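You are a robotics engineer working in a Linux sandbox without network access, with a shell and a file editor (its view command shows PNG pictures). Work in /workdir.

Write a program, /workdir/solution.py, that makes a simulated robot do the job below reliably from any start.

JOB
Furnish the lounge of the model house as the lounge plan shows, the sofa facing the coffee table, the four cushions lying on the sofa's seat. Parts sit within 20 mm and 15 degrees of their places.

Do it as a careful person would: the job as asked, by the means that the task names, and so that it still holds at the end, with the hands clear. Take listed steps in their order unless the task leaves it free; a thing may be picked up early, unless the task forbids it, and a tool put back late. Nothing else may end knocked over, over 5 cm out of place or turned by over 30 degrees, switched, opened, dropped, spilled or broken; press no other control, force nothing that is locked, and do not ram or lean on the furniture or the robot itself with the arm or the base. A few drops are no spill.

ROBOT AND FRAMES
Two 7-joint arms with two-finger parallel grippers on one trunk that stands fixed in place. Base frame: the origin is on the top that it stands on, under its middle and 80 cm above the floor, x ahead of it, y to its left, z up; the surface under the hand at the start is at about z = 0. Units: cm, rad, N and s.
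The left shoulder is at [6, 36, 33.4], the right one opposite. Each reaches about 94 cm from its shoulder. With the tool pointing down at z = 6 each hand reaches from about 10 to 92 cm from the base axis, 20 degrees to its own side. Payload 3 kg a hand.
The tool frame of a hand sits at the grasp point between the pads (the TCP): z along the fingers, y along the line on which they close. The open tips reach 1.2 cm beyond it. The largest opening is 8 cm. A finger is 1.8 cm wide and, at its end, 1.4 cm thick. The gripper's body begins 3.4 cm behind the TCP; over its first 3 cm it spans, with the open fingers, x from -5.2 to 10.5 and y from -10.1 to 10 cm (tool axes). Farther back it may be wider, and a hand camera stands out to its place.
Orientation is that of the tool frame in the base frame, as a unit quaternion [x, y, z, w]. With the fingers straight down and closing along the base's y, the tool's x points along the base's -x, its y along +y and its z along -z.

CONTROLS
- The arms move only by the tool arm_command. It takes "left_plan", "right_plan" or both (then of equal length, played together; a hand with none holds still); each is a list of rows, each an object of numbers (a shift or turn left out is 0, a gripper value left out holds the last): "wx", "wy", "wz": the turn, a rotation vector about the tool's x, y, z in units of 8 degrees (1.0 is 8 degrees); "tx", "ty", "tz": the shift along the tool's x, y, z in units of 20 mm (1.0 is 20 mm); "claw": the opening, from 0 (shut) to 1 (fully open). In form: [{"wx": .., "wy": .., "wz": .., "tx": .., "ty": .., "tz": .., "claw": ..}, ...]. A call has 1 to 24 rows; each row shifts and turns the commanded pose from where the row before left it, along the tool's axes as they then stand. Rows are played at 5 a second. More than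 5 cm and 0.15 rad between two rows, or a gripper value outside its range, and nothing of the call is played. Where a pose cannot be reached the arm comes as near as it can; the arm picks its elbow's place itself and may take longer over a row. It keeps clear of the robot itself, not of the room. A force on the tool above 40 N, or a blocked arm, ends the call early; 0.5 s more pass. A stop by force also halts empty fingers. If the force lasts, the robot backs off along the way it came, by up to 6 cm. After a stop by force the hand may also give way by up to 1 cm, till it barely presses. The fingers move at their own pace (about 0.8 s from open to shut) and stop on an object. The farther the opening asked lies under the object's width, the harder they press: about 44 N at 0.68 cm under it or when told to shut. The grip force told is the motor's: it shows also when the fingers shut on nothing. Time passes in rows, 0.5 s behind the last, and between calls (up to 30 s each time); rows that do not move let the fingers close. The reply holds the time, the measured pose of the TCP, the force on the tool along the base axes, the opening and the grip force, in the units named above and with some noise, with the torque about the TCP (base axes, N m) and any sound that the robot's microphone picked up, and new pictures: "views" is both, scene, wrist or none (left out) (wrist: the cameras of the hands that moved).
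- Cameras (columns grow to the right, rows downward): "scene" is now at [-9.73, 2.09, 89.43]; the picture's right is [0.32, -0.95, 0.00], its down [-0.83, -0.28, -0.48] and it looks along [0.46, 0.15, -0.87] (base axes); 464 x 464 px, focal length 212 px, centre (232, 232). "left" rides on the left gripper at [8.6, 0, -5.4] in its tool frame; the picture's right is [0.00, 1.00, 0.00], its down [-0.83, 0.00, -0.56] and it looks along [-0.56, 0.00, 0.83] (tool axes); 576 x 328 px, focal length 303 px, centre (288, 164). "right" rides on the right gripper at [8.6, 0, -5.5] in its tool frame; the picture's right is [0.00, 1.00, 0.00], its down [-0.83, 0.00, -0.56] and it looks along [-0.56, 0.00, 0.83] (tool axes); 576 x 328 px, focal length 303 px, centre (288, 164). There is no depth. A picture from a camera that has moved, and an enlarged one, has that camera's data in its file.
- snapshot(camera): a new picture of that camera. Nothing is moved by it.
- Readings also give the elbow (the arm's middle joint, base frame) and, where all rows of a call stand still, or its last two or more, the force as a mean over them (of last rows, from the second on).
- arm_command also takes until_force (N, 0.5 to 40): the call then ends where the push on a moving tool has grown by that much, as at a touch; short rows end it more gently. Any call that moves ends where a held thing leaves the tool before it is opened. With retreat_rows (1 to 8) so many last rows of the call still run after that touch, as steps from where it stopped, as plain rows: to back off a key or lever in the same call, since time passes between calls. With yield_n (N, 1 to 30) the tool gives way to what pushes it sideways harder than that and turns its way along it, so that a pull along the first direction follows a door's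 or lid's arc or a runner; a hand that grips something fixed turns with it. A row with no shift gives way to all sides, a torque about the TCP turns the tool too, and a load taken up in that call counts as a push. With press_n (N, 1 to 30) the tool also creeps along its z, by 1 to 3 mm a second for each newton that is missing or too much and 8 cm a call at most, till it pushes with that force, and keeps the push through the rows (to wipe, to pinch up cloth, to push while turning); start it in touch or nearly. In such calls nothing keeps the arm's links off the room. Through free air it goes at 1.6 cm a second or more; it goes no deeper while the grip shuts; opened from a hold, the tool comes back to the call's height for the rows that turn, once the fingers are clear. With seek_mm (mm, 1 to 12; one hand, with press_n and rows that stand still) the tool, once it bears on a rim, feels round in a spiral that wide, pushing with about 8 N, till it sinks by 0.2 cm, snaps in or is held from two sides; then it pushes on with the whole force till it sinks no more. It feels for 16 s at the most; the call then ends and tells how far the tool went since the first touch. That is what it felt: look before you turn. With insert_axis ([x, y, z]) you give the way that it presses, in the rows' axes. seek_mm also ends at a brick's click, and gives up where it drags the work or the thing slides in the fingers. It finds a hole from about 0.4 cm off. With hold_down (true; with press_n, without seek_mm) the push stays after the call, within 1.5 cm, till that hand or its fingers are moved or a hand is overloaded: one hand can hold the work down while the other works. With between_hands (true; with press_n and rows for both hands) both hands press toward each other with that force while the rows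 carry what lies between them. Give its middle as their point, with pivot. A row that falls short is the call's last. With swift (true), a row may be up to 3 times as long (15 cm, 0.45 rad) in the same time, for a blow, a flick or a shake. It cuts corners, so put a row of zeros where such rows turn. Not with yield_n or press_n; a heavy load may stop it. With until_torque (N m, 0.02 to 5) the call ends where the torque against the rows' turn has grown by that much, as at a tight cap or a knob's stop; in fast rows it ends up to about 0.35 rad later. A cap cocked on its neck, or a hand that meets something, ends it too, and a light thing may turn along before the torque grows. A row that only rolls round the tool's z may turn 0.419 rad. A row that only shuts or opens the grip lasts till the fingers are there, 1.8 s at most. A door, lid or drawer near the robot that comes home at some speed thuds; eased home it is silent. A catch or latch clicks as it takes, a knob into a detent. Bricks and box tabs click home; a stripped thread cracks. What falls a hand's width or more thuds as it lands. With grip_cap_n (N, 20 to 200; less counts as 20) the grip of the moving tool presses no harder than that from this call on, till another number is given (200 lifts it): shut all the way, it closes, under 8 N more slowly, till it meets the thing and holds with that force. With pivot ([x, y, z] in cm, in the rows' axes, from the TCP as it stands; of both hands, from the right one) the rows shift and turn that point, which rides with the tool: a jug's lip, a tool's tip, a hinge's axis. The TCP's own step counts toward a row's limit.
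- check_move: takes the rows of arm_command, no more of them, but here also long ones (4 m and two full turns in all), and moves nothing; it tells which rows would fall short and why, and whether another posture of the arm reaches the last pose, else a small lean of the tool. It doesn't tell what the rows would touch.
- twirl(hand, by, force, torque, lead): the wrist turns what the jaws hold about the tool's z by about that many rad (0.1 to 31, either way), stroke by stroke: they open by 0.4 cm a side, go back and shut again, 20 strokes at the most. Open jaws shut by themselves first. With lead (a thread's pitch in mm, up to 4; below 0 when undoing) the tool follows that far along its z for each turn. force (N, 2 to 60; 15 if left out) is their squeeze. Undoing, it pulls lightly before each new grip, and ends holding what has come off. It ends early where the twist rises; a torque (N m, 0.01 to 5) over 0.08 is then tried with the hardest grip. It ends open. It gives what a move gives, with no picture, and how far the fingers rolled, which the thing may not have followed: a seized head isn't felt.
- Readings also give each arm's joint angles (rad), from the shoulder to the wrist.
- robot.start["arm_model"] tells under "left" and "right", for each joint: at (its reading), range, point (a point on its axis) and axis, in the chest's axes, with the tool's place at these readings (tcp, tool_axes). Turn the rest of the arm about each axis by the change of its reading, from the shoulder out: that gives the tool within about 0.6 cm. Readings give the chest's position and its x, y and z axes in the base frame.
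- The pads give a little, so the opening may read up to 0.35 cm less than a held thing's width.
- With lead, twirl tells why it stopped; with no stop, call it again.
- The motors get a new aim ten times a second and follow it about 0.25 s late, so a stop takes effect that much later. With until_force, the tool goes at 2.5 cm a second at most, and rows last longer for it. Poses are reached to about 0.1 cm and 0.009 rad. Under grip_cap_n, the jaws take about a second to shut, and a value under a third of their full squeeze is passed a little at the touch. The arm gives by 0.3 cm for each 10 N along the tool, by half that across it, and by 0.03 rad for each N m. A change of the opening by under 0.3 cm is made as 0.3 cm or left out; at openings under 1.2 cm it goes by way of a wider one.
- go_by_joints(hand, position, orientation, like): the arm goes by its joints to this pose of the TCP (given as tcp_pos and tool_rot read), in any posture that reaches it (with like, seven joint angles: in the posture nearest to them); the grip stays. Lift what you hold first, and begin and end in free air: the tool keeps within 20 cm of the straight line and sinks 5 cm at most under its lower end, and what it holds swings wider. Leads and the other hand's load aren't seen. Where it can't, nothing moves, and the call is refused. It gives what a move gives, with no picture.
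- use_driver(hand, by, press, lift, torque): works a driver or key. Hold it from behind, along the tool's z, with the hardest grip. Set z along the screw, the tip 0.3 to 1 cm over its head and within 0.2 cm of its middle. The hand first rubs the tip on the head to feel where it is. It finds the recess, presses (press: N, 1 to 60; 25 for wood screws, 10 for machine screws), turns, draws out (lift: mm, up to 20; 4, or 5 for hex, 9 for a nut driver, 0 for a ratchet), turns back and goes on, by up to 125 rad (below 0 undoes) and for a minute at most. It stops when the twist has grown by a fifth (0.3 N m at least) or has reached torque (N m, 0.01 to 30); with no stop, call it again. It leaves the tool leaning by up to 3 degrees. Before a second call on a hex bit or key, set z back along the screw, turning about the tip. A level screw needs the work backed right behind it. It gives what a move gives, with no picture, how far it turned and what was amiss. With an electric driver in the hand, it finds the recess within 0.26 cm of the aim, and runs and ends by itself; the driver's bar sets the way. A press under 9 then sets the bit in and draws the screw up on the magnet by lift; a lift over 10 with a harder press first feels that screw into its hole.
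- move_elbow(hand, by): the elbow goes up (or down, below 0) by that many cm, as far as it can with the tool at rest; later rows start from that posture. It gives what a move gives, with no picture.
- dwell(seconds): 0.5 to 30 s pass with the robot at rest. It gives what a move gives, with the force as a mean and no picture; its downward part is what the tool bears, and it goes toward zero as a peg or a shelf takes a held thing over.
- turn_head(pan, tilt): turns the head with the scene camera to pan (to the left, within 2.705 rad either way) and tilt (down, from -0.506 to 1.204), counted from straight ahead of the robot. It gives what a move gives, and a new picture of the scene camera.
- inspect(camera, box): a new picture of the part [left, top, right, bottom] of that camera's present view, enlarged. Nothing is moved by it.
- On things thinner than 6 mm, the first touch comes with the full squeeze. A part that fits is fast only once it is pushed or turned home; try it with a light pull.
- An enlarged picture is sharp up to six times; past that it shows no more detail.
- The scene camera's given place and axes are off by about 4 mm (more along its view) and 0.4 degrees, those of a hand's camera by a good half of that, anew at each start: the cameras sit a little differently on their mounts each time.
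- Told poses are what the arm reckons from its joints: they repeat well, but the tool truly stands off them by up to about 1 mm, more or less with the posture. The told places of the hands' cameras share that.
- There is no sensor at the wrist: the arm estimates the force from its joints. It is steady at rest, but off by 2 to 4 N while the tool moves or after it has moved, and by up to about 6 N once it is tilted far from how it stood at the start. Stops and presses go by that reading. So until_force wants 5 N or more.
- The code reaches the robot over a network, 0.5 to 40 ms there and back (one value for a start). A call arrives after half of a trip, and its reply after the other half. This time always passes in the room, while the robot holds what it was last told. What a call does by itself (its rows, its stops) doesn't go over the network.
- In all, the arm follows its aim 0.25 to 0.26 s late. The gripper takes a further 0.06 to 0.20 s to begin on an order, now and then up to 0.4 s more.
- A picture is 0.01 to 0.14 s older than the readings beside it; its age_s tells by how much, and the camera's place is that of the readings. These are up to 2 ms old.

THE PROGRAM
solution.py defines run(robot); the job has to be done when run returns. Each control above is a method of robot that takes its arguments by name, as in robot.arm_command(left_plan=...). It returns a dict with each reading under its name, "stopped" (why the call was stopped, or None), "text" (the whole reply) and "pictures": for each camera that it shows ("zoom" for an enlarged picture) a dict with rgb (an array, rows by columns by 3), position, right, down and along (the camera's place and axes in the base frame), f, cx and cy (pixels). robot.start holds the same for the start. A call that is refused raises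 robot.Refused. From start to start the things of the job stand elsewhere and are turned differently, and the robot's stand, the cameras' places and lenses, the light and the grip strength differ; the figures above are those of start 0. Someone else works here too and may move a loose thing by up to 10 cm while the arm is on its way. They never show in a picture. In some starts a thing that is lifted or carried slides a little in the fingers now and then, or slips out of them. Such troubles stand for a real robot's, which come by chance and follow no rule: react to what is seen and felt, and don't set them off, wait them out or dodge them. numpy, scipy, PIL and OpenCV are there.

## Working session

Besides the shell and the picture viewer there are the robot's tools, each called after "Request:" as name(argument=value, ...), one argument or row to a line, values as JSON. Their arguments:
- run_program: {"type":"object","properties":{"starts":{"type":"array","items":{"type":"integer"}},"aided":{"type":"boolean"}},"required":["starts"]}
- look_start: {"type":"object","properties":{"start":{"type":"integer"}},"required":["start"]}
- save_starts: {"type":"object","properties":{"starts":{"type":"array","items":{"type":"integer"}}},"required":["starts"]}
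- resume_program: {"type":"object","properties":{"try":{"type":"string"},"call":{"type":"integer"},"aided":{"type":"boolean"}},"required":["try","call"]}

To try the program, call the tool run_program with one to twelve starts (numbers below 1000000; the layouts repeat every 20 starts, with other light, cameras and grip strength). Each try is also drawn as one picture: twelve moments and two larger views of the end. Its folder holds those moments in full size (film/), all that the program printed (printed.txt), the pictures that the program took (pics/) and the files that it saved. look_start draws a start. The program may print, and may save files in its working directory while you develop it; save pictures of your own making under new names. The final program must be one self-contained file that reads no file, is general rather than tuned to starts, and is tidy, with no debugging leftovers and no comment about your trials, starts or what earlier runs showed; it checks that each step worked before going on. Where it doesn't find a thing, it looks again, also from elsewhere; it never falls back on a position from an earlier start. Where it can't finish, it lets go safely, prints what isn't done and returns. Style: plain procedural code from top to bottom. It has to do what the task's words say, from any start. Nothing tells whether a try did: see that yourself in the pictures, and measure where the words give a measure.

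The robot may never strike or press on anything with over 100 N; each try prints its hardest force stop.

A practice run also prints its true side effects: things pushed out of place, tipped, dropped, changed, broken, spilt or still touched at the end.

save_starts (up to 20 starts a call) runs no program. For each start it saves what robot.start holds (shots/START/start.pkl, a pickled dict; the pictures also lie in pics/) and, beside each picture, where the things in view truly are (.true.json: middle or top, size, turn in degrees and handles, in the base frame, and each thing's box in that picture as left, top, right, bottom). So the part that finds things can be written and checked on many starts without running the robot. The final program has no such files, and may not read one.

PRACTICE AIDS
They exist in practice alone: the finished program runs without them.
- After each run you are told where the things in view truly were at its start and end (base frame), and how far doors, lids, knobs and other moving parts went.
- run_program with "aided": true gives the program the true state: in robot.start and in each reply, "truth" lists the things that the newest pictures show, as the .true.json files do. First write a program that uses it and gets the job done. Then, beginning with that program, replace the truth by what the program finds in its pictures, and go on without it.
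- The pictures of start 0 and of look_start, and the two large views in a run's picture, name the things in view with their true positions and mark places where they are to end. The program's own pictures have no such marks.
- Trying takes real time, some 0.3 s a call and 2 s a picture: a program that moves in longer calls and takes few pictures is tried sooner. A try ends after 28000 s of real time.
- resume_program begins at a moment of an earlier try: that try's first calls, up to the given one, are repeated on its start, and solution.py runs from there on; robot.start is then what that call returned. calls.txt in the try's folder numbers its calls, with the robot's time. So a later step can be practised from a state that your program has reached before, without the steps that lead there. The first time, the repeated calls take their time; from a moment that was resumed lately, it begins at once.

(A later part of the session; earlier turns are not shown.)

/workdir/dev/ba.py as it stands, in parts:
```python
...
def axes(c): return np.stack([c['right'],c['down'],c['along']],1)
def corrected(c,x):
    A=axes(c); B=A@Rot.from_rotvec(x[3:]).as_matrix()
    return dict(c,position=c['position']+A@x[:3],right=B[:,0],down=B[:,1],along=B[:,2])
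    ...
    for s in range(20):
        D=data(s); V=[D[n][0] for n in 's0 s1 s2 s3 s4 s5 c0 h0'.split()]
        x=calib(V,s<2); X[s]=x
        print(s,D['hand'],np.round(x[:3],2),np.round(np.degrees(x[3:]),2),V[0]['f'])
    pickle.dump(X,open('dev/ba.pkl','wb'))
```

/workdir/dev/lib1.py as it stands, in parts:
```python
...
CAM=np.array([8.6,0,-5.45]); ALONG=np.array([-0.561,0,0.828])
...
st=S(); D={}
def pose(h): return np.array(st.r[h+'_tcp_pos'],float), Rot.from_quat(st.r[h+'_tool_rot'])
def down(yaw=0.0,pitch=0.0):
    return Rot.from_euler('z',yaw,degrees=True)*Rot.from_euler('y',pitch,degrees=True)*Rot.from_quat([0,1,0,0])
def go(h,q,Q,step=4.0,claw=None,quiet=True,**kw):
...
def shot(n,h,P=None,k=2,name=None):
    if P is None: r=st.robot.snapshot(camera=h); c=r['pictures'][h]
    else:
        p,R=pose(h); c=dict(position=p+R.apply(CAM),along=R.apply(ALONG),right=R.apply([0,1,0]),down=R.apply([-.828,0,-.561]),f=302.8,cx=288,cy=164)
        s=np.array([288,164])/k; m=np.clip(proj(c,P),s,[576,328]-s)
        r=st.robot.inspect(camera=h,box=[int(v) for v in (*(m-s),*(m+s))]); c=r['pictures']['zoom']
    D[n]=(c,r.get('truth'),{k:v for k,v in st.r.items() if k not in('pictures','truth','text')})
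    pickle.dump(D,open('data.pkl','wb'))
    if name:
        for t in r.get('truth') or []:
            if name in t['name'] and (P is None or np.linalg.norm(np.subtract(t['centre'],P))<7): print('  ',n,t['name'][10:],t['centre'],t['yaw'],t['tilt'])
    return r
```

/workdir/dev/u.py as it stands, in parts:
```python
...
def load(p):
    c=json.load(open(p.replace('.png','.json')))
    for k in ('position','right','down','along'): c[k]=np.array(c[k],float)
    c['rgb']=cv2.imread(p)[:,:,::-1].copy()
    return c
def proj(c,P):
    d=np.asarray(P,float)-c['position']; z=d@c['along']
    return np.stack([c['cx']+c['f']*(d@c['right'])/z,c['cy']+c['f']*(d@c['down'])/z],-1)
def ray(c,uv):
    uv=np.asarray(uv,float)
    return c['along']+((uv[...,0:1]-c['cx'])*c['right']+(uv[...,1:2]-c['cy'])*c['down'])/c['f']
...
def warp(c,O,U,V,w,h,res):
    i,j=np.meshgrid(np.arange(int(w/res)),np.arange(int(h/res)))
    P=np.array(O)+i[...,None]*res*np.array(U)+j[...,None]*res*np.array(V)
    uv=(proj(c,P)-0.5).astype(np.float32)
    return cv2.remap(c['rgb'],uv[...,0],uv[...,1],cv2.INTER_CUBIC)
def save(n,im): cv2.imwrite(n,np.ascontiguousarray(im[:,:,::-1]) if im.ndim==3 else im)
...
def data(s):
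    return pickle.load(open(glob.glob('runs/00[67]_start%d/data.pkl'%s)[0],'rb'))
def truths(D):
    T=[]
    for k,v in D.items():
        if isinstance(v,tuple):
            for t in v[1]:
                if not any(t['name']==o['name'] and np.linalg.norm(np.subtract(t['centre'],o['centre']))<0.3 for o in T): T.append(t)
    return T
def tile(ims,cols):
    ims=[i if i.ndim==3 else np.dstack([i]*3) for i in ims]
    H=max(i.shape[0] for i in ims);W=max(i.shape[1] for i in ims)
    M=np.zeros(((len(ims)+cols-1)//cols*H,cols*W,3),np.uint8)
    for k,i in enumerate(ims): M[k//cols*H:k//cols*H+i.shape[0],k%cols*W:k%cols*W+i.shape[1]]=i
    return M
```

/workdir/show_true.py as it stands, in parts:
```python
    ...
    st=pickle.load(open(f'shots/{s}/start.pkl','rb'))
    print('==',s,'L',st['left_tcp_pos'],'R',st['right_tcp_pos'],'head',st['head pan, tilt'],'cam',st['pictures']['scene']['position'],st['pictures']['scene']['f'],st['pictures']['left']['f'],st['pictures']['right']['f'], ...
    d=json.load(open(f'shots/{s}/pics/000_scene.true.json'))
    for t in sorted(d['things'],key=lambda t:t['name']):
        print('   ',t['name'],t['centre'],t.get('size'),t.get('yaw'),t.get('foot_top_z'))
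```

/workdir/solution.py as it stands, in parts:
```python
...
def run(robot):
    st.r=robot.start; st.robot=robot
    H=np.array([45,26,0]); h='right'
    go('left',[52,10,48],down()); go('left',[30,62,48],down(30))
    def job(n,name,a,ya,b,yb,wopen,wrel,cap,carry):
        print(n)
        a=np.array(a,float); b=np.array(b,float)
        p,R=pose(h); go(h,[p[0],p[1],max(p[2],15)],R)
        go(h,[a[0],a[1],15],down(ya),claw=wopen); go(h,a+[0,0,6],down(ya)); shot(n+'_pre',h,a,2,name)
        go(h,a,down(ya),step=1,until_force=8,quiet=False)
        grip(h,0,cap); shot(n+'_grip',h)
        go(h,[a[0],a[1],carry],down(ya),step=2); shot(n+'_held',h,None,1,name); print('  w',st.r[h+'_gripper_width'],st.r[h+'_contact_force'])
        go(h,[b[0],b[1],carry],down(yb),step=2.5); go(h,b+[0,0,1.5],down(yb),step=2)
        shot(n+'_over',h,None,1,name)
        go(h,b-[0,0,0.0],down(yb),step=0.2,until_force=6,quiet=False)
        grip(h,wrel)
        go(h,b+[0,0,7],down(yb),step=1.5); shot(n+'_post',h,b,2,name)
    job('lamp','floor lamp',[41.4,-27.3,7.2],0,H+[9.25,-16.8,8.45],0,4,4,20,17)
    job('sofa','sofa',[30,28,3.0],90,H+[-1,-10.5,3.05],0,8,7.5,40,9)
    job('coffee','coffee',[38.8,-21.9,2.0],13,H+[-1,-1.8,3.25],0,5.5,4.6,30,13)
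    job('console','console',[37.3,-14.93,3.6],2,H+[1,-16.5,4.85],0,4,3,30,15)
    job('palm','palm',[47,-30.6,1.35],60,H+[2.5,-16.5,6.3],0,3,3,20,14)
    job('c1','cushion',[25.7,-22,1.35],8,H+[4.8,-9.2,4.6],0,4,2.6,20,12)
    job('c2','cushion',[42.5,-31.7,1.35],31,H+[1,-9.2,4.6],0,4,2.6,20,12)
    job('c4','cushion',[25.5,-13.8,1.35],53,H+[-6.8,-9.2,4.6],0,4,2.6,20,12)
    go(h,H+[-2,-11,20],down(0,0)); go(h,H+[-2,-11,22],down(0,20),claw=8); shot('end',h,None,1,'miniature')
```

View /workdir/v/a.png

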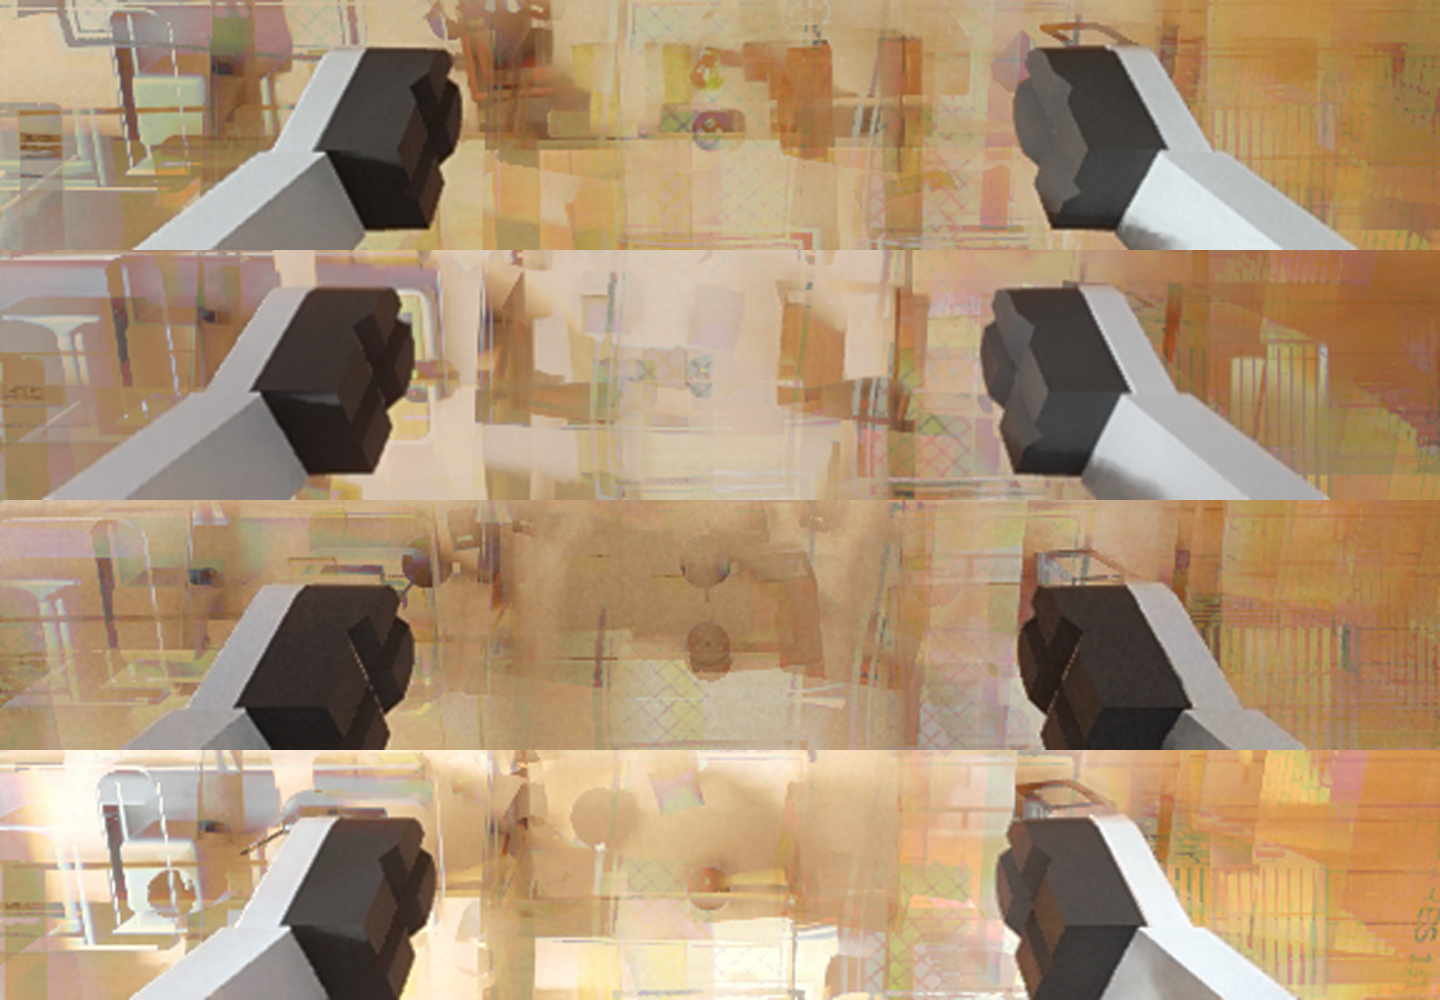

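```bash
cd /workdir && cat > dev/cols.py <<'E'
import sys; sys.path.insert(0,'dev')
from u import *
from ba import corrected
X=pickle.load(open('dev/ba.pkl','rb'))
from collections import defaultdict
S=defaultdict(list)
for s in range(20):
    D=data(s); T=truths(D); H=np.array(list(D['H'])[:2]+[0.]); row=[]
    for n in 's0 s1 s4 s5 c0 h0'.split():
        c=corrected(D[n][0],X[s]); im=cv2.GaussianBlur(c['rgb'].astype(np.float32),(0,0),1.2)
        def col(P):
            u,v=proj(c,P)
            if 3<u<572 and 3<v<235: return im[int(v),int(u)]
        med=np.median(c['rgb'][:235].reshape(-1,3),0)
        pts=[('floor',H+[-3,-30,1.2]),('floor',H+[-3,-5,1.2]),('floor',H+[-18,-33,1.2]),('bench',H+[-28,-45,0]),('bench',H+[0,-66,0]),('bench',H+[-2,-57,0])]
        for t in T:
            nm=t['name'].replace('miniature ','')
            if 'centre' not in t or 'size' not in t: continue
            p=np.array(t['centre'],float)
            if nm in('cushion','console table','coffee table','floor veneer strip','book','wooden keep box'): p[2]=t['foot_top_z'][1]
            elif nm=='floor lamp': p[2]=0.35; p[0]+=0.5
            elif nm not in ('grey sofa','armchair','vase','fruit bowl'): continue
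            pts.append((nm,p))
        for nm,p in pts:
            k=col(p)
            if k is not None:
                L=np.log(k+8); S[nm].append([L[2]-L[0],L[1]-L[0],L[1]-(L[0]+L[2])/2,k.mean(),s])
for nm,v in S.items():
    v=np.array(v); print('%-20s'%nm,len(v),*['%s'%np.round(np.percentile(v[:,i],[2,20,50,80,98]),2 if i<3 else 0) for i in range(4)])
v=np.array(S['cushion']); b=np.array(S['bench'])
for s in range(20): print(s,'bench',np.round(np.median(b[b[:,4]==s,0]),2),np.round(np.sort(v[v[:,4]==s,0]),2)[::2])
E
python3 dev/cols.py
```

```text
floor                180 [-1.24 -1.07 -0.88 -0.58 -0.29] [-0.46 -0.37 -0.31 -0.24 -0.15] [-0.    0.05  0.13  0.16  0.2 ] [106. 126. 143. 165. 188.]
bench                182 [-0.63 -0.38 -0.29 -0.2  -0.05] [-0.26 -0.18 -0.14 -0.1  -0.  ] [-0.04 -0.01  0.    0.03  0.06] [ 83. 113. 172. 205. 248.]
cushion              225 [-0.09  0.    0.07  0.18  0.26] [-0.06 -0.01  0.02  0.08  0.13] [-0.03 -0.02 -0.01  0.    0.01] [ 98. 125. 149. 171. 202.]
console table        101 [-1.3  -1.17 -1.03 -0.67 -0.2 ] [-0.6  -0.5  -0.43 -0.32 -0.13] [-0.04 -0.01  0.04  0.11  0.16] [ 79. 104. 120. 137. 176.]
floor lamp           77 [-0.41 -0.31 -0.21 -0.11 -0.01] [-0.28 -0.23 -0.15 -0.06 -0.01] [-0.11 -0.08 -0.05  0.    0.03] [ 29.  40.  54. 115. 190.]
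coffee table         97 [-1.31 -1.2  -1.1  -0.92 -0.52] [-0.58 -0.52 -0.44 -0.38 -0.27] [-0.01  0.04  0.09  0.13  0.16] [ 83. 102. 115. 132. 158.]
armchair             129 [-1.21 -1.   -0.89 -0.77 -0.66] [-0.67 -0.6  -0.55 -0.5  -0.41] [-0.16 -0.13 -0.11 -0.08 -0.01] [39. 47. 62. 75. 99.]
floor veneer strip   103 [-0.98 -0.71 -0.61 -0.46 -0.32] [-0.31 -0.19 -0.14 -0.13 -0.08] [0.07 0.11 0.15 0.18 0.21] [129. 157. 174. 191. 222.]
vase                 100 [-0.25 -0.16 -0.1  -0.05 -0.02] [-0.12 -0.07 -0.04 -0.02  0.  ] [-0.01 -0.    0.01  0.02  0.02] [146. 170. 197. 218. 248.]
fruit bowl           100 [-0.91 -0.82 -0.68 -0.59 -0.51] [-0.57 -0.49 -0.36 -0.27 -0.11] [-0.24 -0.1  -0.02  0.06  0.16] [ 47.  71.  84. 103. 121.]
book                 176 [-0.96 -0.8  -0.1   0.01  0.22] [-0.79 -0.64 -0.02  0.24  0.4 ] [-0.35 -0.23  0.02  0.24  0.3 ] [ 82.  99. 119. 199. 245.]
grey sofa            20 [-0.01  0.02  0.1   0.14  0.18] [0.01 0.04 0.07 0.09 0.11] [-0.    0.01  0.03  0.04  0.04] [ 70.  85.  97. 114. 126.]
0 bench -0.22 [-0.   -0.    0.    0.    0.11  0.13  0.16]
1 bench -0.29 [0.01 0.02 0.02 0.14 0.19 0.19]
2 bench -0.4 [-0.1  -0.09 -0.09  0.05  0.07  0.07]
3 bench -0.07 [0.04 0.04 0.16 0.17 0.18]
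4 bench -0.22 [0.07 0.07 0.07 0.19 0.26]
5 bench -0.28 [0.04 0.04 0.04 0.05 0.2  0.2  0.22]
6 bench -0.15 [0.02 0.03 0.03 0.11 0.13 0.13 0.14]
7 bench -0.25 [-0.06 -0.06 -0.06 -0.05  0.07  0.09  0.09]
8 bench -0.26 [0.01 0.02 0.02 0.02 0.18 0.2  0.2 ]
9 bench -0.21 [0.02 0.03 0.03 0.03 0.14 0.16 0.19]
10 bench -0.21 [-0.04 -0.03 -0.03 -0.03  0.06  0.1   0.1 ]
11 bench -0.41 [-0.02  0.02  0.03  0.18  0.18  0.2 ]
12 bench -0.29 [0.07 0.07 0.07 0.12 0.24]
13 bench -0.35 [-0.04 -0.04  0.08  0.1   0.11  0.15]
14 bench -0.32 [-0.06 -0.06  0.1   0.11]
15 bench -0.28 [0.05 0.05 0.22 0.23]
16 bench -0.38 [0.02 0.02 0.15 0.22]
17 bench -0.35 [-0.07 -0.07 -0.07  0.06  0.09]
18 bench -0.47 [0.04 0.05 0.06 0.06 0.18 0.21 0.27]
19 bench -0.46 [-0.02 -0.01  0.13  0.14  0.16]
```

```bash
cd /workdir && cat > dev/sweep.py <<'E'
import sys,time; sys.path.insert(0,'dev')
from u import *
from ba import corrected,axes
X=pickle.load(open('dev/ba.pkl','rb'))
def K(c): return np.array([[c['f'],0,c['cx']-.5],[0,c['f'],c['cy']-.5],[0,0,1]])
def plane(c,z):
    M=K(c)@axes(c).T
    return M@np.array([[1,0,-c['position'][0]],[0,1,-c['position'][1]],[0,0,z-c['position'][2]]])
def detail(c):
    L=np.log(cv2.GaussianBlur(c['rgb'].astype(np.float32),(0,0),0.8)+20)
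    d=L-cv2.GaussianBlur(L,(0,0),2.0)
    d[232:,:200]=np.nan; d[232:,376:]=np.nan
    return d
def cloud(views,levels):
    Dt=[detail(v) for v in views]; out=[]
    box=lambda a: cv2.blur(a,(5,5))
    for i,ref in enumerate(views):
        a=np.nan_to_num(Dt[i]); ea=box((a*a).sum(2)); sc=[]
        for z in levels:
            ms=[]
            for j,v in enumerate(views):
                if j==i: continue
                Hm=plane(v,z)@np.linalg.inv(plane(ref,z))
                b=cv2.warpPerspective(Dt[j],Hm,(576,328),flags=cv2.INTER_LINEAR|cv2.WARP_INVERSE_MAP,borderValue=(np.nan,)*3)
                ok=cv2.erode(np.isfinite(b[...,0]).astype(np.uint8),np.ones((5,5))); b=np.nan_to_num(b)
                ms.append(ok*2*box((a*b).sum(2))/(ea+box((b*b).sum(2))+2e-4))
            ms=np.sort(ms,0); sc.append(ms[-2:].mean(0))
        sc=np.array(sc); k=sc.argmax(0); best=sc.max(0)
        far=np.abs(np.arange(len(levels))[:,None,None]-k)>6
        second=np.where(far,sc,-1).max(0)
        ok=(best>0.75)&(best>second+0.15)&((a*a).sum(2)>0.5*ea)
        v_,u_=np.nonzero(ok); z=levels[k[ok]]
        d=ray(ref,np.stack([u_+.5,v_+.5],1)); out.append(ref['position']+d*((z-ref['position'][2])/d[:,2])[:,None])
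    return out
if __name__=='__main__':
  ims=[]
  for s in map(int,sys.argv[1:]):
    D=data(s); H=np.array(D['H'][:2]); V=[corrected(D[n][0],X[s]) for n in 's0 s1 s4 s5'.split()]
    t=time.time(); P=np.concatenate(cloud(V,np.arange(-0.4,11,0.2))); print(time.time()-t,len(P))
    Z=np.full((330,330),-1.0); ij=np.int32((H+[20,-25]-P[:,:2])/0.15); ok=((ij>=0)&(ij<330)).all(1)
    np.maximum.at(Z,(ij[ok,0],ij[ok,1]),P[ok,2])
    im=cv2.applyColorMap(np.uint8(np.clip(np.sqrt(np.clip(Z,0,10)/10),0,1)*255),cv2.COLORMAP_TURBO)[:,:,::-1].copy(); im[Z<-.5]=255
    ims.append(cv2.resize(im,None,fx=2,fy=2,interpolation=cv2.INTER_NEAREST))
  save('v/a.png',tile(ims,2))
E
python3 dev/sweep.py 0 3
```

```text
9.57773208618164 43877
9.199418067932129 41556
```

View /workdir/v/a.png

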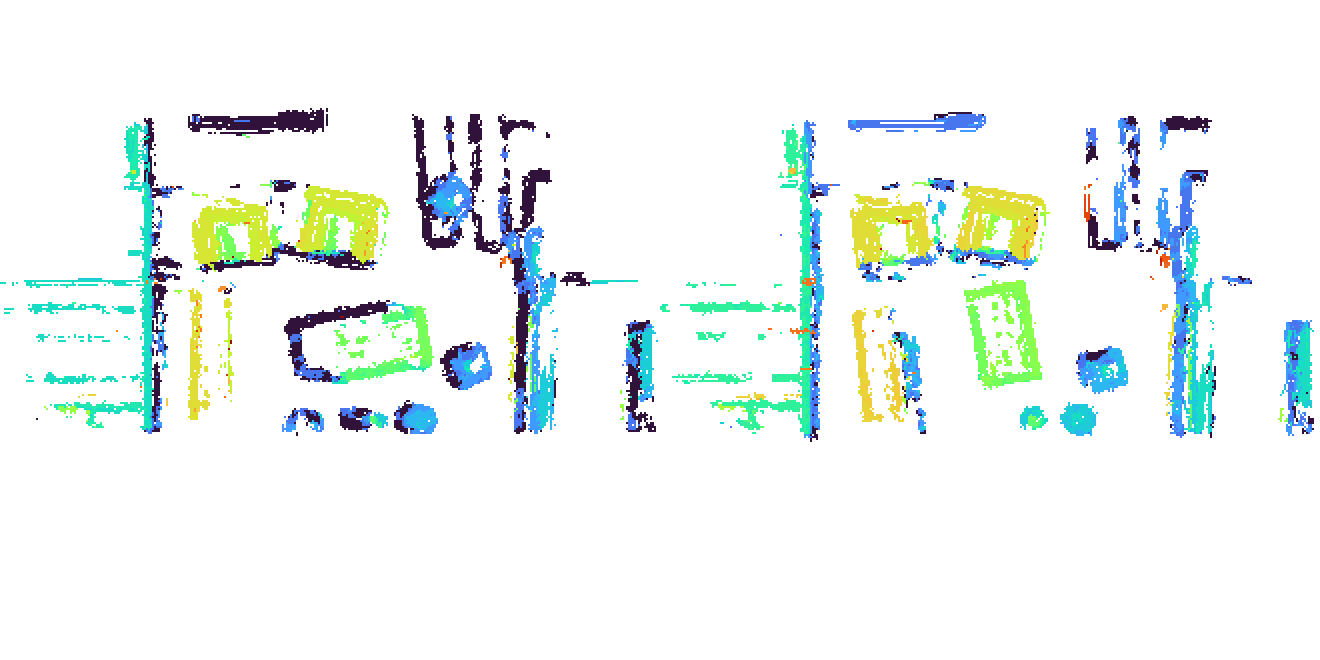

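```bash
cd /workdir
python3 - <<'E'
import sys; sys.path.insert(0,'dev')
from u import *
from ba import corrected,axes
X=pickle.load(open('dev/ba.pkl','rb'))
# fingers drawn on the plane tool x=0.9, mean over all starts
acc=[]
al=np.array([-.561,0,.828]); dn=np.array([-.828,0,-.561]); rt=np.array([0,1.,0])
for s in range(20):
    D=data(s); im=np.median([D[n][0]['rgb'] for n in 's0 s1 s2 s3 s4 s5 c0'.split()],0).astype(np.uint8)
    c=D['s0'][0]; r=D['s0'][2]
    c=corrected(dict(c,position=np.array([8.6,0,-5.45]),right=rt,down=dn,along=al,rgb=im),X[s])
    a=warp(c,[.9,3,2.],[0,1,0],[0,0,-1],4.5,5.5,.01); b=warp(c,[.9,-3,2.],[0,-1,0],[0,0,-1],4.5,5.5,.01)
    acc+= [a,b]
m=np.median(acc,0).astype(np.uint8); ims=[m,acc[0].copy(),acc[1].copy(),acc[27].copy()]
for im in ims:
    for k in range(0,550,50): cv2.line(im,(0,k),(8,k),(255,0,0)); cv2.putText(im,'%.1f'%(2-k/100),(10,k+4),0,.35,(0,0,255))
    for k in range(0,450,50): cv2.line(im,(k,0),(k,8),(255,0,0)); cv2.putText(im,'%.1f'%(3+k/100),(k-8,20),0,.35,(0,0,255))
save('v/a.png',tile(ims,4))
print(data(0)['s0'][2].keys())
D=pickle.load(open('runs/008_start1/data.pkl','rb'))
from scipy.spatial.transform import Rotation as Rot
for n in ('lamp_pre','end'):
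    c,_,r=D[n]; R=Rot.from_quat(r['right_tool_rot']); print(R.inv().apply(c['position']-np.array(r['right_tcp_pos'])),R.inv().apply(c['along']))
st=pickle.load(open('shots/0/start.pkl','rb'))
for s in range(20):
    st=pickle.load(open('shots/%d/start.pkl'%s,'rb')); o=[]
    for h in('left','right'):
        c=st['pictures'][h]; R=Rot.from_quat(st[h+'_tool_rot']); o+=[np.round(R.inv().apply(c['position']-np.array(st[h+'_tcp_pos'])),2),np.round(R.inv().apply(c['along']),3),c['f']]
    if s<4: print(s,*o)
E
```

```text
dict_keys(['stopped', 'taken'])
[ 8.63  0.   -5.48] [-5.611e-01 -7.000e-04  8.277e-01]
[ 8.64359298  0.05112408 -5.4591837 ] [-5.61309822e-01 -1.57877787e-04  8.27580557e-01]
0 [ 8.59 -0.02 -5.45] [-0.562 -0.     0.827] 302.8 [ 8.56  0.11 -5.5 ] [-0.561 -0.     0.828] 302.8
1 [ 8.53 -0.02 -5.48] [-0.561 -0.     0.828] 302.8 [ 8.64  0.02 -5.47] [-0.561 -0.     0.828] 302.8
2 [ 8.6  -0.03 -5.48] [-0.561  0.     0.828] 302.8 [ 8.56  0.06 -5.47] [-0.561  0.     0.828] 302.8
3 [ 8.52  0.02 -5.48] [-0.563  0.     0.827] 302.8 [ 8.63 -0.06 -5.43] [-0.563  0.001  0.826] 302.8
```

View /workdir/v/a.png

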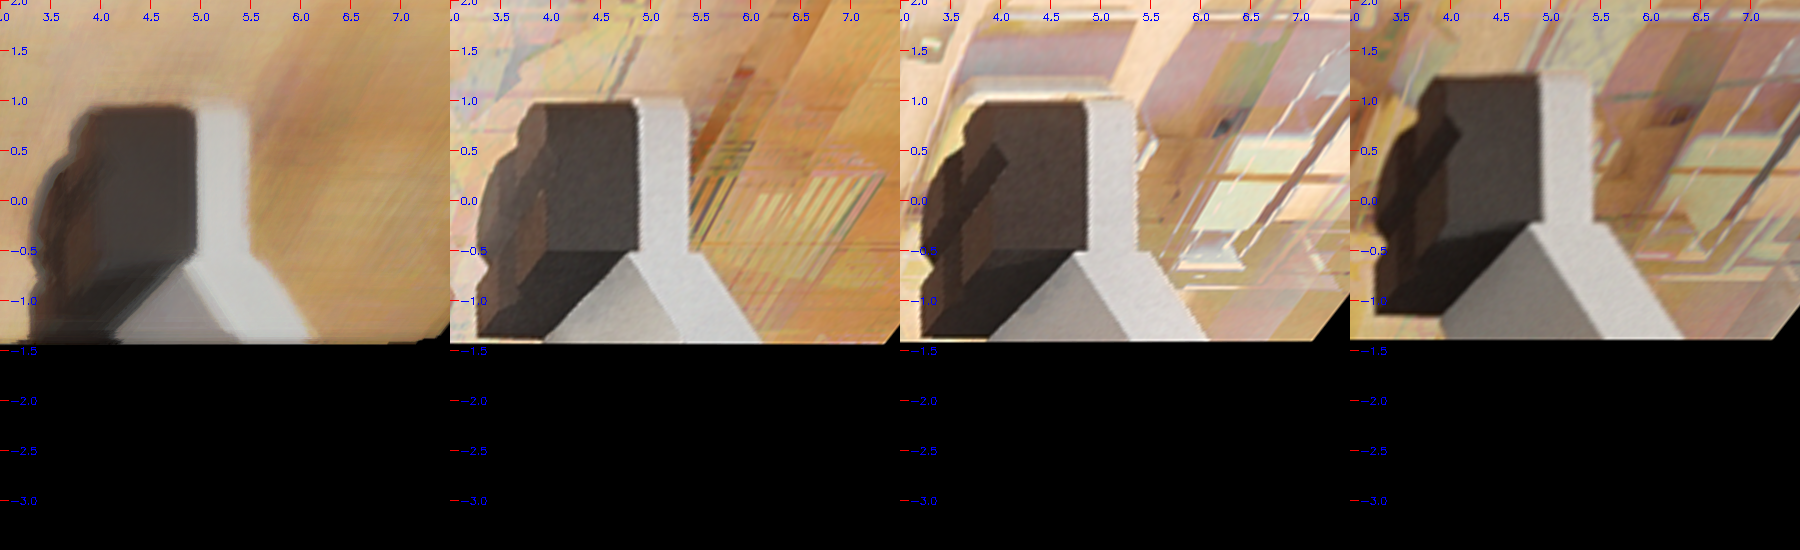

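```bash
mkdir -p /workdir/src && cd /workdir && cat > src/a_base.py <<'E'
from types import SimpleNamespace

import cv2
import numpy as np
from scipy import ndimage
from scipy.spatial.transform import Rotation

random = np.random.default_rng(0)


def pose(position=(0, 0, 0), yaw=0.0, pitch=0.0, roll=0.0):
    """4 x 4 poses from positions and angles in degrees; all arguments broadcast."""
    position = np.asarray(position, float)
    yaw, pitch, roll, _ = np.broadcast_arrays(yaw, pitch, roll, position[..., 0])
    angles = np.radians(np.stack([yaw, pitch, roll], -1).reshape(-1, 3))
    result = np.tile(np.eye(4), yaw.shape + (1, 1))
    result[..., :3, :3] = Rotation.from_euler("ZYX", angles).as_matrix().reshape(yaw.shape + (3, 3))
    result[..., :3, 3] = position
    return result


def place(poses, points):
    """The points of a body at each of its poses."""
    return points @ np.swapaxes(poses[..., :3, :3], -1, -2) + poses[..., None, :3, 3]


def wrap(angle, period=360):
    return (angle + period / 2) % period - period / 2


def yaw_of(poses):
    return np.degrees(np.arctan2(-poses[..., 0, 1], poses[..., 1, 1]))


def tilt_of(poses):
    return np.degrees(np.arccos(np.clip(np.abs(poses[..., 2, 2]), 0, 1)))


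def grid(*axes):
    return np.stack(np.meshgrid(*axes, indexing="ij"), -1).reshape(-1, len(axes)).astype(float)


def fill(boxes, spacing):
    """Points throughout boxes given as (x0, x1, y0, y1, z0, z1)."""
    return np.vstack([grid(*[np.linspace(low, high, int(np.ceil((high - low) / spacing)) + 1)
                             for low, high in np.reshape(box, (3, 2))]) for box in boxes])


def edges(corners, count):
    """Samples (point, direction) along a chain of straight edges, count to each."""
    corners, share = np.array(corners, float), (np.arange(count)[:, None] + 0.5) / count
    return np.vstack([np.hstack([a + share * (b - a), np.tile((b - a) / np.linalg.norm(b - a), (count, 1))])
                      for a, b in zip(corners, corners[1:])])


def rectangle(x0, x1, y0, y1, z, count):
    return edges([(x0, y0, z), (x1, y0, z), (x1, y1, z), (x0, y1, z), (x0, y0, z)], count)


def circle(radius, z, count):
    angle = np.linspace(0, 2 * np.pi, count, endpoint=False)
    cos, sin = np.cos(angle), np.sin(angle)
    return np.stack([radius * cos, radius * sin, z + 0 * cos, -sin, cos, 0 * cos], 1)
E
cat > src/c_see.py <<'E'


def ramp(value, low, high):
    return np.clip((value - low) / (high - low), 0, 1)


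def blur(image, sigma):
    return cv2.GaussianBlur(image, (0, 0), sigma)


def make_view(picture, shift, fingers):
    """A picture with its projection, its colour classes and the pixels that the fingers leave free."""
    axes = np.array([picture["right"], picture["down"], picture["along"]], float)
    eye = np.array(picture["position"], float) + shift @ axes
    lens = np.array([[picture["f"], 0, picture["cx"] - 0.5], [0, picture["f"], picture["cy"] - 0.5], [0, 0, 1]])
    view = SimpleNamespace(eye=eye, axes=axes, f=picture["f"], matrix=lens @ np.column_stack([axes, -axes @ eye]),
                           log=np.log(blur(picture["rgb"].astype(np.float32), 0.7) + 20), maps={})
    view.free = np.ones(view.log.shape[:2], np.float32)
    for corners in fingers:
        cv2.fillConvexPoly(view.free, cv2.convexHull(np.int32(project(view, corners))), 0)
    red, green, blue = cv2.split(blur(view.log, 0.8))
    light = np.exp(np.maximum(red, blue)) - 20
    light_level = np.percentile(light, 75)
    leafy = green - (red + blue) / 2
    view.colours = {
        "grey": ramp(blue - red, -0.26, -0.12) * ramp(abs(leafy), 0.11, 0.06) * ramp(light, 245, 225),
        "wood": ramp(blue - red, -0.3, -0.6) * ramp(leafy, -0.1, -0.03) * ramp(red - green, 0.12, 0.22),
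        "leaf": ramp(leafy, 0.08, 0.2) * ramp(green - red, -0.09, -0.01) * ramp(green - blue, 0.17, 0.3),
        "dark": ramp(light / light_level, 0.55, 0.3),
        "pale": ramp(blue - red, -0.75, -0.45) * ramp(light / light_level, 0.35, 0.6)}
    view.tint = blue - red
    return view


def project(view, points):
    image = points @ view.matrix[:, :3].T + view.matrix[:, 3]
    return image[..., :2] / np.maximum(image[..., 2:], 0.5)


def layers(view, sigma, colour):
    """Edge direction (as a doubled angle) or one colour class at a scale, with the free pixels."""
    key = (round(2 * np.log2(sigma)), colour)
    if key not in view.maps:
        sigma = 2 ** (key[0] / 2)
        if colour:
            found = [blur(view.colours[colour], sigma)] * 2
        else:
            dx, dy = [cv2.Sobel(view.log, -1, a, 1 - a, scale=1 / 8) for a in (1, 0)]
            energy = (dx * dx + dy * dy).sum(2)
            norm = 0.7 * blur(energy, sigma) + 0.5 * blur(energy, 3 * sigma) + 4e-4 / sigma
            found = [blur((dx * dx - dy * dy).sum(2), sigma) / norm, blur(2 * (dx * dy).sum(2), sigma) / norm]
        view.maps[key] = cv2.merge([found[0] * view.free, found[1] * view.free, view.free])
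    return view.maps[key]


def match(model, poses, views, tolerance):
    """How well the views show a model at each pose, from 0 to about 1; tolerance is the blur in cm."""
    if len(poses) > 8000:
        return np.concatenate([match(model, part, views, tolerance) for part in np.array_split(poses, 4)])
    score = np.zeros(len(poses))
    for colour, weight, samples in model:
        total, seen = 0.0, 0.0
        spots = np.column_stack([samples[:, :3], np.ones(len(samples))]).T.astype(np.float32)
        for view in views:
            matrix = (view.matrix @ poses).astype(np.float32)
            u, v, depth = (matrix.reshape(-1, 4) @ spots).reshape(len(poses), 3, -1).transpose(1, 0, 2)
            depth = np.maximum(depth, 0.5)
            u, v = u / depth, v / depth
            sigma = max(0.7, tolerance * view.f / np.median(depth[:, 0]))
            value = cv2.remap(layers(view, sigma, colour), u, v, cv2.INTER_LINEAR)
            found = value[..., 0]
            if not colour:
                step = matrix[..., :3].reshape(-1, 3) @ samples[:, 3:].T.astype(np.float32)
                du, dv, dw = step.reshape(len(poses), 3, -1).transpose(1, 0, 2)
                du, dv = du - u * dw, dv - v * dw
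                found = ((dv * dv - du * du) * found - 2 * du * dv * value[..., 1]) / (du * du + dv * dv + 1e-6)
            total, seen = total + found.sum(1), seen + value[..., 2].sum(1)
        score += weight * total / np.maximum(seen, min(0.7 * len(views), 1.5) * len(samples))
    return score


def refine(model, poses, views, tolerance, spread, rounds=9):
    """Improves poses by a narrowing random search. spread is (x, y, z, yaw, lean) in cm and degrees."""
    spread = np.array([*spread, spread[-1]], float)
    for stage in range(rounds):
        scale = 0.68 ** stage
        score = match(model, poses, views, max(0.03, tolerance * scale))
        best = poses[np.argsort(-score)[:max(3, 24 >> stage)]]
        noise = random.normal(size=(400, 6)) * spread * scale * (random.random((400, 6)) < 0.7)
        noise[:len(best)] = 0
        poses = best[np.arange(400) % len(best)]
        poses[:, :3, :3] = pose(yaw=noise[:, 3], pitch=noise[:, 4], roll=noise[:, 5])[:, :3, :3] @ poses[:, :3, :3]
        poses[:, :3, 3] += noise[:, :3]
    best = poses[np.argmax(match(model, poses, views, 0.03))]
    return best, match(model, best[None], views, 0.05)[0]
E
cat > src/b_models.py <<'E'


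FINGER_EDGES = np.vstack([edges([(0.9, 4.05, 0.93), (0.9, 4.85, 0.93)], 8), edges([(0.9, 4.95, 0.8), (0.9, 4.95, -0.5)], 8),
                          edges([(0.9, 4.8, -0.62), (0.9, 4.3, -1.14)], 4), edges([(0.9, 5.45, 0.8), (0.9, 5.45, -0.5)], 4)])
FINGER_PAD = fill([(0.9, 0.9, 3.9, 4.7, -0.5, 0.7)], 0.4)
FINGER_MODEL = [(None, 0.7, np.vstack([FINGER_EDGES, FINGER_EDGES * [1, -1, 1, 1, -1, 1]])),
                ("dark", 0.3, np.vstack([FINGER_PAD, FINGER_PAD * [1, -1, 1]]))]
E
cat > dev/p.py <<'E'
import sys,time; sys.path.insert(0,'dev')
from u import *
for f in ('a_base','b_models','c_see'): exec(compile(open('src/%s.py'%f).read(),f,'exec'))
MOUNT=np.eye(4); MOUNT[:3,:3]=np.array([[0,1,0],[-.8277,0,-.5612],[-.5612,0,.8277]]).T; MOUNT[:3,3]=[8.6,0,-5.47]
def tool_of(c):
    T=np.eye(4); T[:3,:3]=np.array([c['right'],c['down'],c['along']]).T; T[:3,3]=c['position']; return T@np.linalg.inv(MOUNT)
def fing(c,w=8):
    T=tool_of(c); return [place(T,fill([b],99)*[1,s,1]) for s in(1,-1) for b in [(-1.1,1.1,w/2-.1,w/2+1.6,-.7,1.3),(-1.2,1.2,w/2-.1,w/2+2.8,-3,-.7)]]
def calib(cs):
    out=[]
    for c in cs:
        v=make_view(c,np.zeros(3),[]); T=tool_of(c)
        P=pose(grid(*[np.arange(-.9,.91,.15)]*3))@T
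        B,sc=refine(FINGER_MODEL,P,[v],0.1,(.1,.1,.1,0,0))
        out.append([*(v.axes@(T-B)[:3,3]),sc])
    return np.array(out)
def draw(im,v,model,T,sc=1):
    for col,w,S in model:
        for p in project(v,place(T,S[:,:3])):
            cv2.circle(im,tuple(np.int32(((p+.5)*sc-.5)*16)),20,(255,0,255) if col is None else (0,255,255) if w>0 else (0,0,255),-1,cv2.LINE_AA,4)
E
python3 - <<'E'
exec(open('dev/p.py').read())
X=pickle.load(open('dev/ba.pkl','rb')); F={}
for s in range(20):
    D=data(s); t=time.time(); o=calib([D[n][0] for n in 'house s0 s2 s4 c0 h0'.split()]); F[s]=np.median(o[:,:3],0)
    print(s,np.round(F[s],2),'ba',np.round(X[s][:3],2),'maxdev',np.round(abs(o[:,:3]-F[s]).max(0),2),'score',np.round(o[:,3].min(),2),round(time.time()-t,1))
print(np.mean(list(F.values()),0),np.std(list(F.values()),0)); pickle.dump(F,open('dev/fc.pkl','wb'))
E
```

```text
0 [ 0.11 -0.03 -0.12] ba [ 0.11 -0.01  0.06] maxdev [0.   0.   0.01] score 0.9 0.7
1 [-0.25  0.02 -0.4 ] ba [-0.24 -0.02 -0.46] maxdev [0.17 0.19 0.02] score 0.81 0.5
2 [ 0.02 -0.11  0.03] ba [ 0.11 -0.06  0.03] maxdev [0.15 0.22 0.04] score 0.78 0.5
3 [ 0.06 -0.2  -0.26] ba [ 0.13 -0.2  -0.35] maxdev [0.01 0.   0.01] score 0.85 0.5
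4 [-0.01  0.03 -0.35] ba [-0.05 -0.05 -0.44] maxdev [0.01 0.09 0.63] score 0.78 0.5
5 [-0.18 -0.36 -0.33] ba [-0.27 -0.24 -0.39] maxdev [0.12 0.54 0.41] score 0.89 0.5
6 [-0.09 -0.09  0.02] ba [ 0.11 -0.07  0.05] maxdev [0.   0.02 0.01] score 0.85 0.5
7 [ 0.08 -0.11 -0.05] ba [ 0.12 -0.07  0.06] maxdev [0.01 0.   0.01] score 0.89 0.5
8 [-0.1   0.2   0.46] ba [-0.14  0.12  0.41] maxdev [0.42 0.01 0.46] score 0.77 0.5
9 [ 0.32  0.22 -0.13] ba [ 0.43  0.32 -0.22] maxdev [0.01 0.   0.01] score 0.88 0.5
10 [-0.07 -0.24  0.14] ba [-0.01 -0.21  0.06] maxdev [0. 0. 0.] score 0.87 0.5
11 [ 0.   -0.12 -0.51] ba [-0.06 -0.15 -0.62] maxdev [0.   0.01 0.01] score 0.95 0.6
12 [-0.17 -0.04 -0.44] ba [-0.25 -0.09 -0.07] maxdev [0.04 0.21 0.3 ] score 0.84 0.6
13 [ 0.09  0.07 -0.35] ba [ 0.12 -0.07 -0.01] maxdev [0.2  0.04 0.4 ] score 0.82 0.5
14 [-0.13  0.1  -0.02] ba [-0.06  0.09 -0.06] maxdev [0.06 0.23 0.35] score 0.76 0.6
15 [ 0.13  0.14 -0.06] ba [ 0.08  0.14 -0.19] maxdev [0.02 0.3  0.14] score 0.77 0.5
16 [-0.19  0.21 -0.31] ba [-0.25  0.29 -0.35] maxdev [0.07 0.19 0.46] score 0.85 0.5
17 [-0.15  0.3   0.03] ba [-0.25  0.34  0.19] maxdev [0.18 0.24 0.17] score 0.85 0.5
18 [ 0.06 -0.17  0.54] ba [-0.05 -0.25  0.84] maxdev [0.01 0.   0.01] score 0.96 0.5
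19 [-0.01  0.23 -0.34] ba [ 0.04  0.26 -0.48] maxdev [0.   0.01 0.01] score 0.95 0.5
[-0.02260056  0.0020501  -0.12228032] [0.13403935 0.17495221 0.27539386]
```

```bash
cd /workdir && cat >> dev/p.py <<'E'
KN={'miniature grey sofa':'sofa','miniature cushion':'cushion','miniature console table':'console','miniature potted palm':'palm','miniature floor lamp':'lamp','miniature coffee table':'coffee'}
def tpose(t): return pose([t['centre'][0],t['centre'][1],t['centre'][2]-t['size'][2]/2],t['yaw']+90)
def views_of(s,names):
    D=data(s); F=pickle.load(open('dev/fc.pkl','rb'))
    return [make_view(D[n][0],F[s],fing(D[n][0])) for n in names.split()]
def ortho(c,v,T,z,w,h,res):
    # picture of plane z of a part frame: x up, y left
    i,j=np.meshgrid(np.arange(int(w/res)),np.arange(int(h/res)))
    P=np.stack([h/2-(j+.5)*res,w/2-(i+.5)*res,z+0*i],-1).reshape(-1,3)
    uv=project(v,place(T,P)).reshape(*i.shape,2).astype(np.float32)
    return cv2.remap(c['rgb'],uv,None,cv2.INTER_CUBIC),cv2.remap(v.free,uv,None,cv2.INTER_LINEAR)
E
python3 - <<'E'
exec(open('dev/p.py').read())
F=pickle.load(open('dev/fc.pkl','rb'))
spec=[('sofa',2.1,8,22,.03),('sofa',3.0,8,22,.03),('sofa',3.8,8,22,.03),('console',3.7,5,22,.03),('coffee',2.1,6,10,.03),('cushion',.4,4,4,.012),('lamp',.35,4,4,.012),('lamp',8.3,4,4,.012),('lamp',6.3,4,4,.012),('palm',1.6,4,4,.012),('palm',.7,4,4,.012)]
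acc=[[] for _ in spec]
for s in range(20):
    D=data(s); T=truths(D)
    for n in 's0 s1 s2 s3 s4 s5 c0 h0'.split():
        c=D[n][0]; v=make_view(c,F[s],fing(c))
        for k,(kind,z,w,h,res) in enumerate(spec):
            for t in T:
                if KN.get(t['name'])==kind and t['tilt']<2 and len(acc[k])<90:
                    im,fr=ortho(c,v,tpose(t),z,w,h,res)
                    if fr.mean()>.97: acc[k].append(im)
ims=[np.mean(a,0).astype(np.uint8) for a in acc]; print([len(a) for a in acc])
for im,(kind,z,w,h,res) in zip(ims,spec):
    cv2.putText(im,'%s %.1f'%(kind,z),(22,28),0,.45,(0,0,255))
    for x in np.arange(-10,10.1,.5):
        j=int((h/2-x)/res); cv2.line(im,(0,j),(10 if x%1==0 else 5,j),(0,0,0)); i=int((w/2-x)/res); cv2.line(im,(i,0),(i,10 if x%1==0 else 5),(0,0,0))
M=np.zeros((740,1750,3),np.uint8); x=0
for im in ims[:4]: M[:im.shape[0],x:x+im.shape[1]]=im; x+=im.shape[1]
save('v/a.png',M[:,:x]); save('v/b.png',tile(ims[4:],4))
E
```

```text
[20, 20, 20, 38, 89, 90, 83, 61, 69, 75, 77]
```

View /workdir/v/a.png

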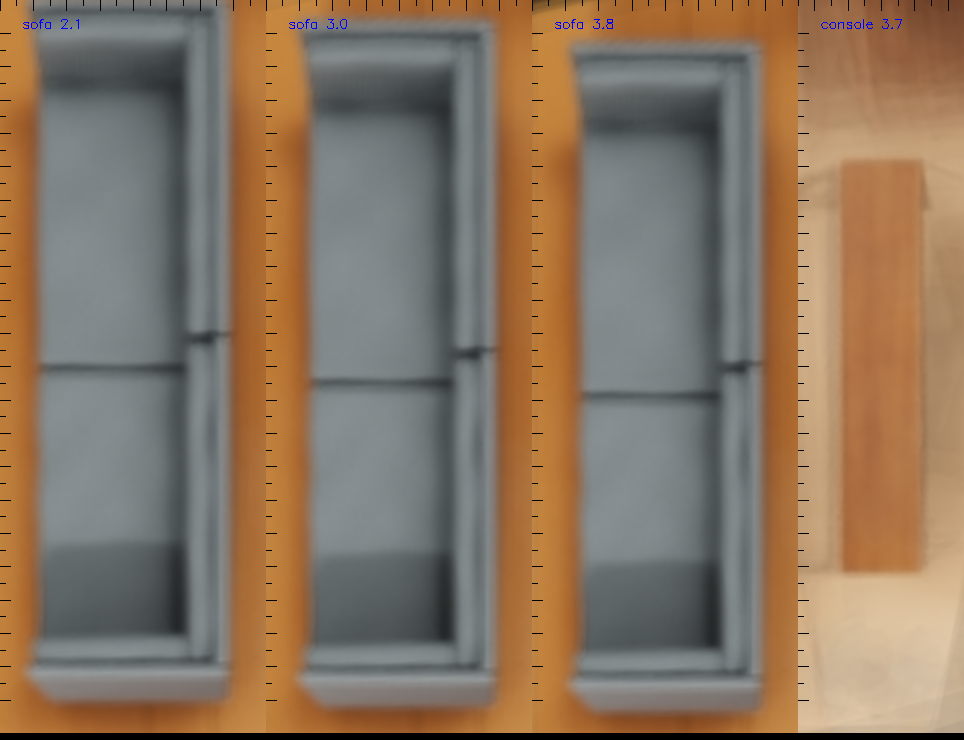

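View /workdir/v/b.png

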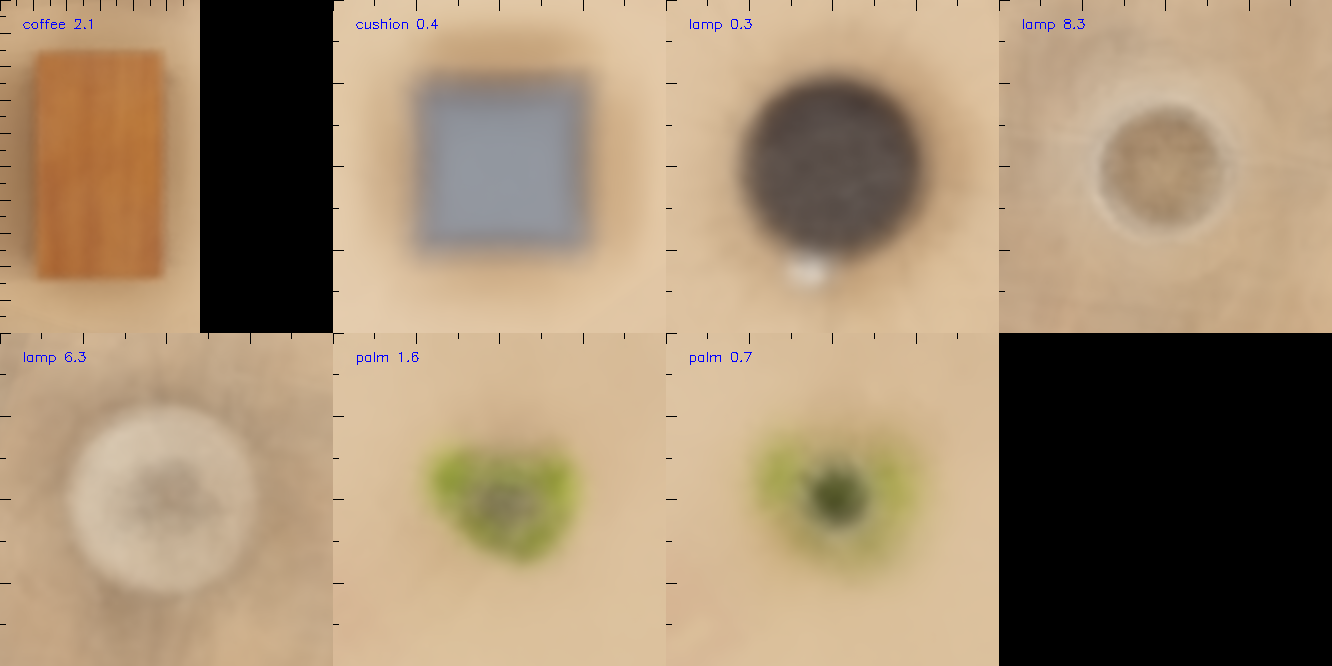

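```bash
cd /workdir && cat dev/lib1.py > solution.py && cat >> solution.py <<'E'
def run(robot):
    st.robot=robot; st.r=robot.start
    for h,sg in (('left',1),('right',-1)):
        p,R=pose(h); go(h,[p[0],p[1],47],R)
    for h,sg in (('left',1),('right',-1)): go(h,[32,62*sg,47],down(30*sg))
    h='right'
    go(h,[40,-5,35],down(0,20)); r=shot('o',h)
    r2=robot.check_move(right_plan=[{'tz':5.0},{'tx':-40.0},{'tx':40.0},{'wz':20.0},{'wz':20.0}])
    print({k:v for k,v in r2.items()})
    r2=robot.check_move(right_plan=[{'tz':5.0},{'tx':-2.0}])
    print({k:v for k,v in r2.items()})
    T={t['name'].split()[-1] if 'table' not in t['name'] else t['name'].split()[1]:t for t in r['truth']}
    print(list(T))
    for name,k,dz in (('palm',4,11),('lamp',2,11),('coffee',2,12),('console',1.5,12)):
        P=np.array(T[name]['centre'])
        for i,yaw in enumerate((-45,0,45,90,135,180,215)):
            if name in('coffee','console') and i%2: continue
            pitch=-15 if i%2==0 else 10
            Q=down(yaw,pitch); q=P-Q.apply(CAM)-Q.apply(ALONG)*(dz+12)
            q[2]=max(q[2],13)
            if i==0:
                p,R=pose(h); go(h,[p[0],p[1],22],R); go(h,[q[0],q[1],22],down(85)); go(h,[q[0],q[1],22],Q)
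            go(h,q,Q); shot('%s%d'%(name,i),h,P,k)
    print({k:v for k,v in st.r.items() if k not in('pictures','truth')})
E
```

```text
(no output)
```

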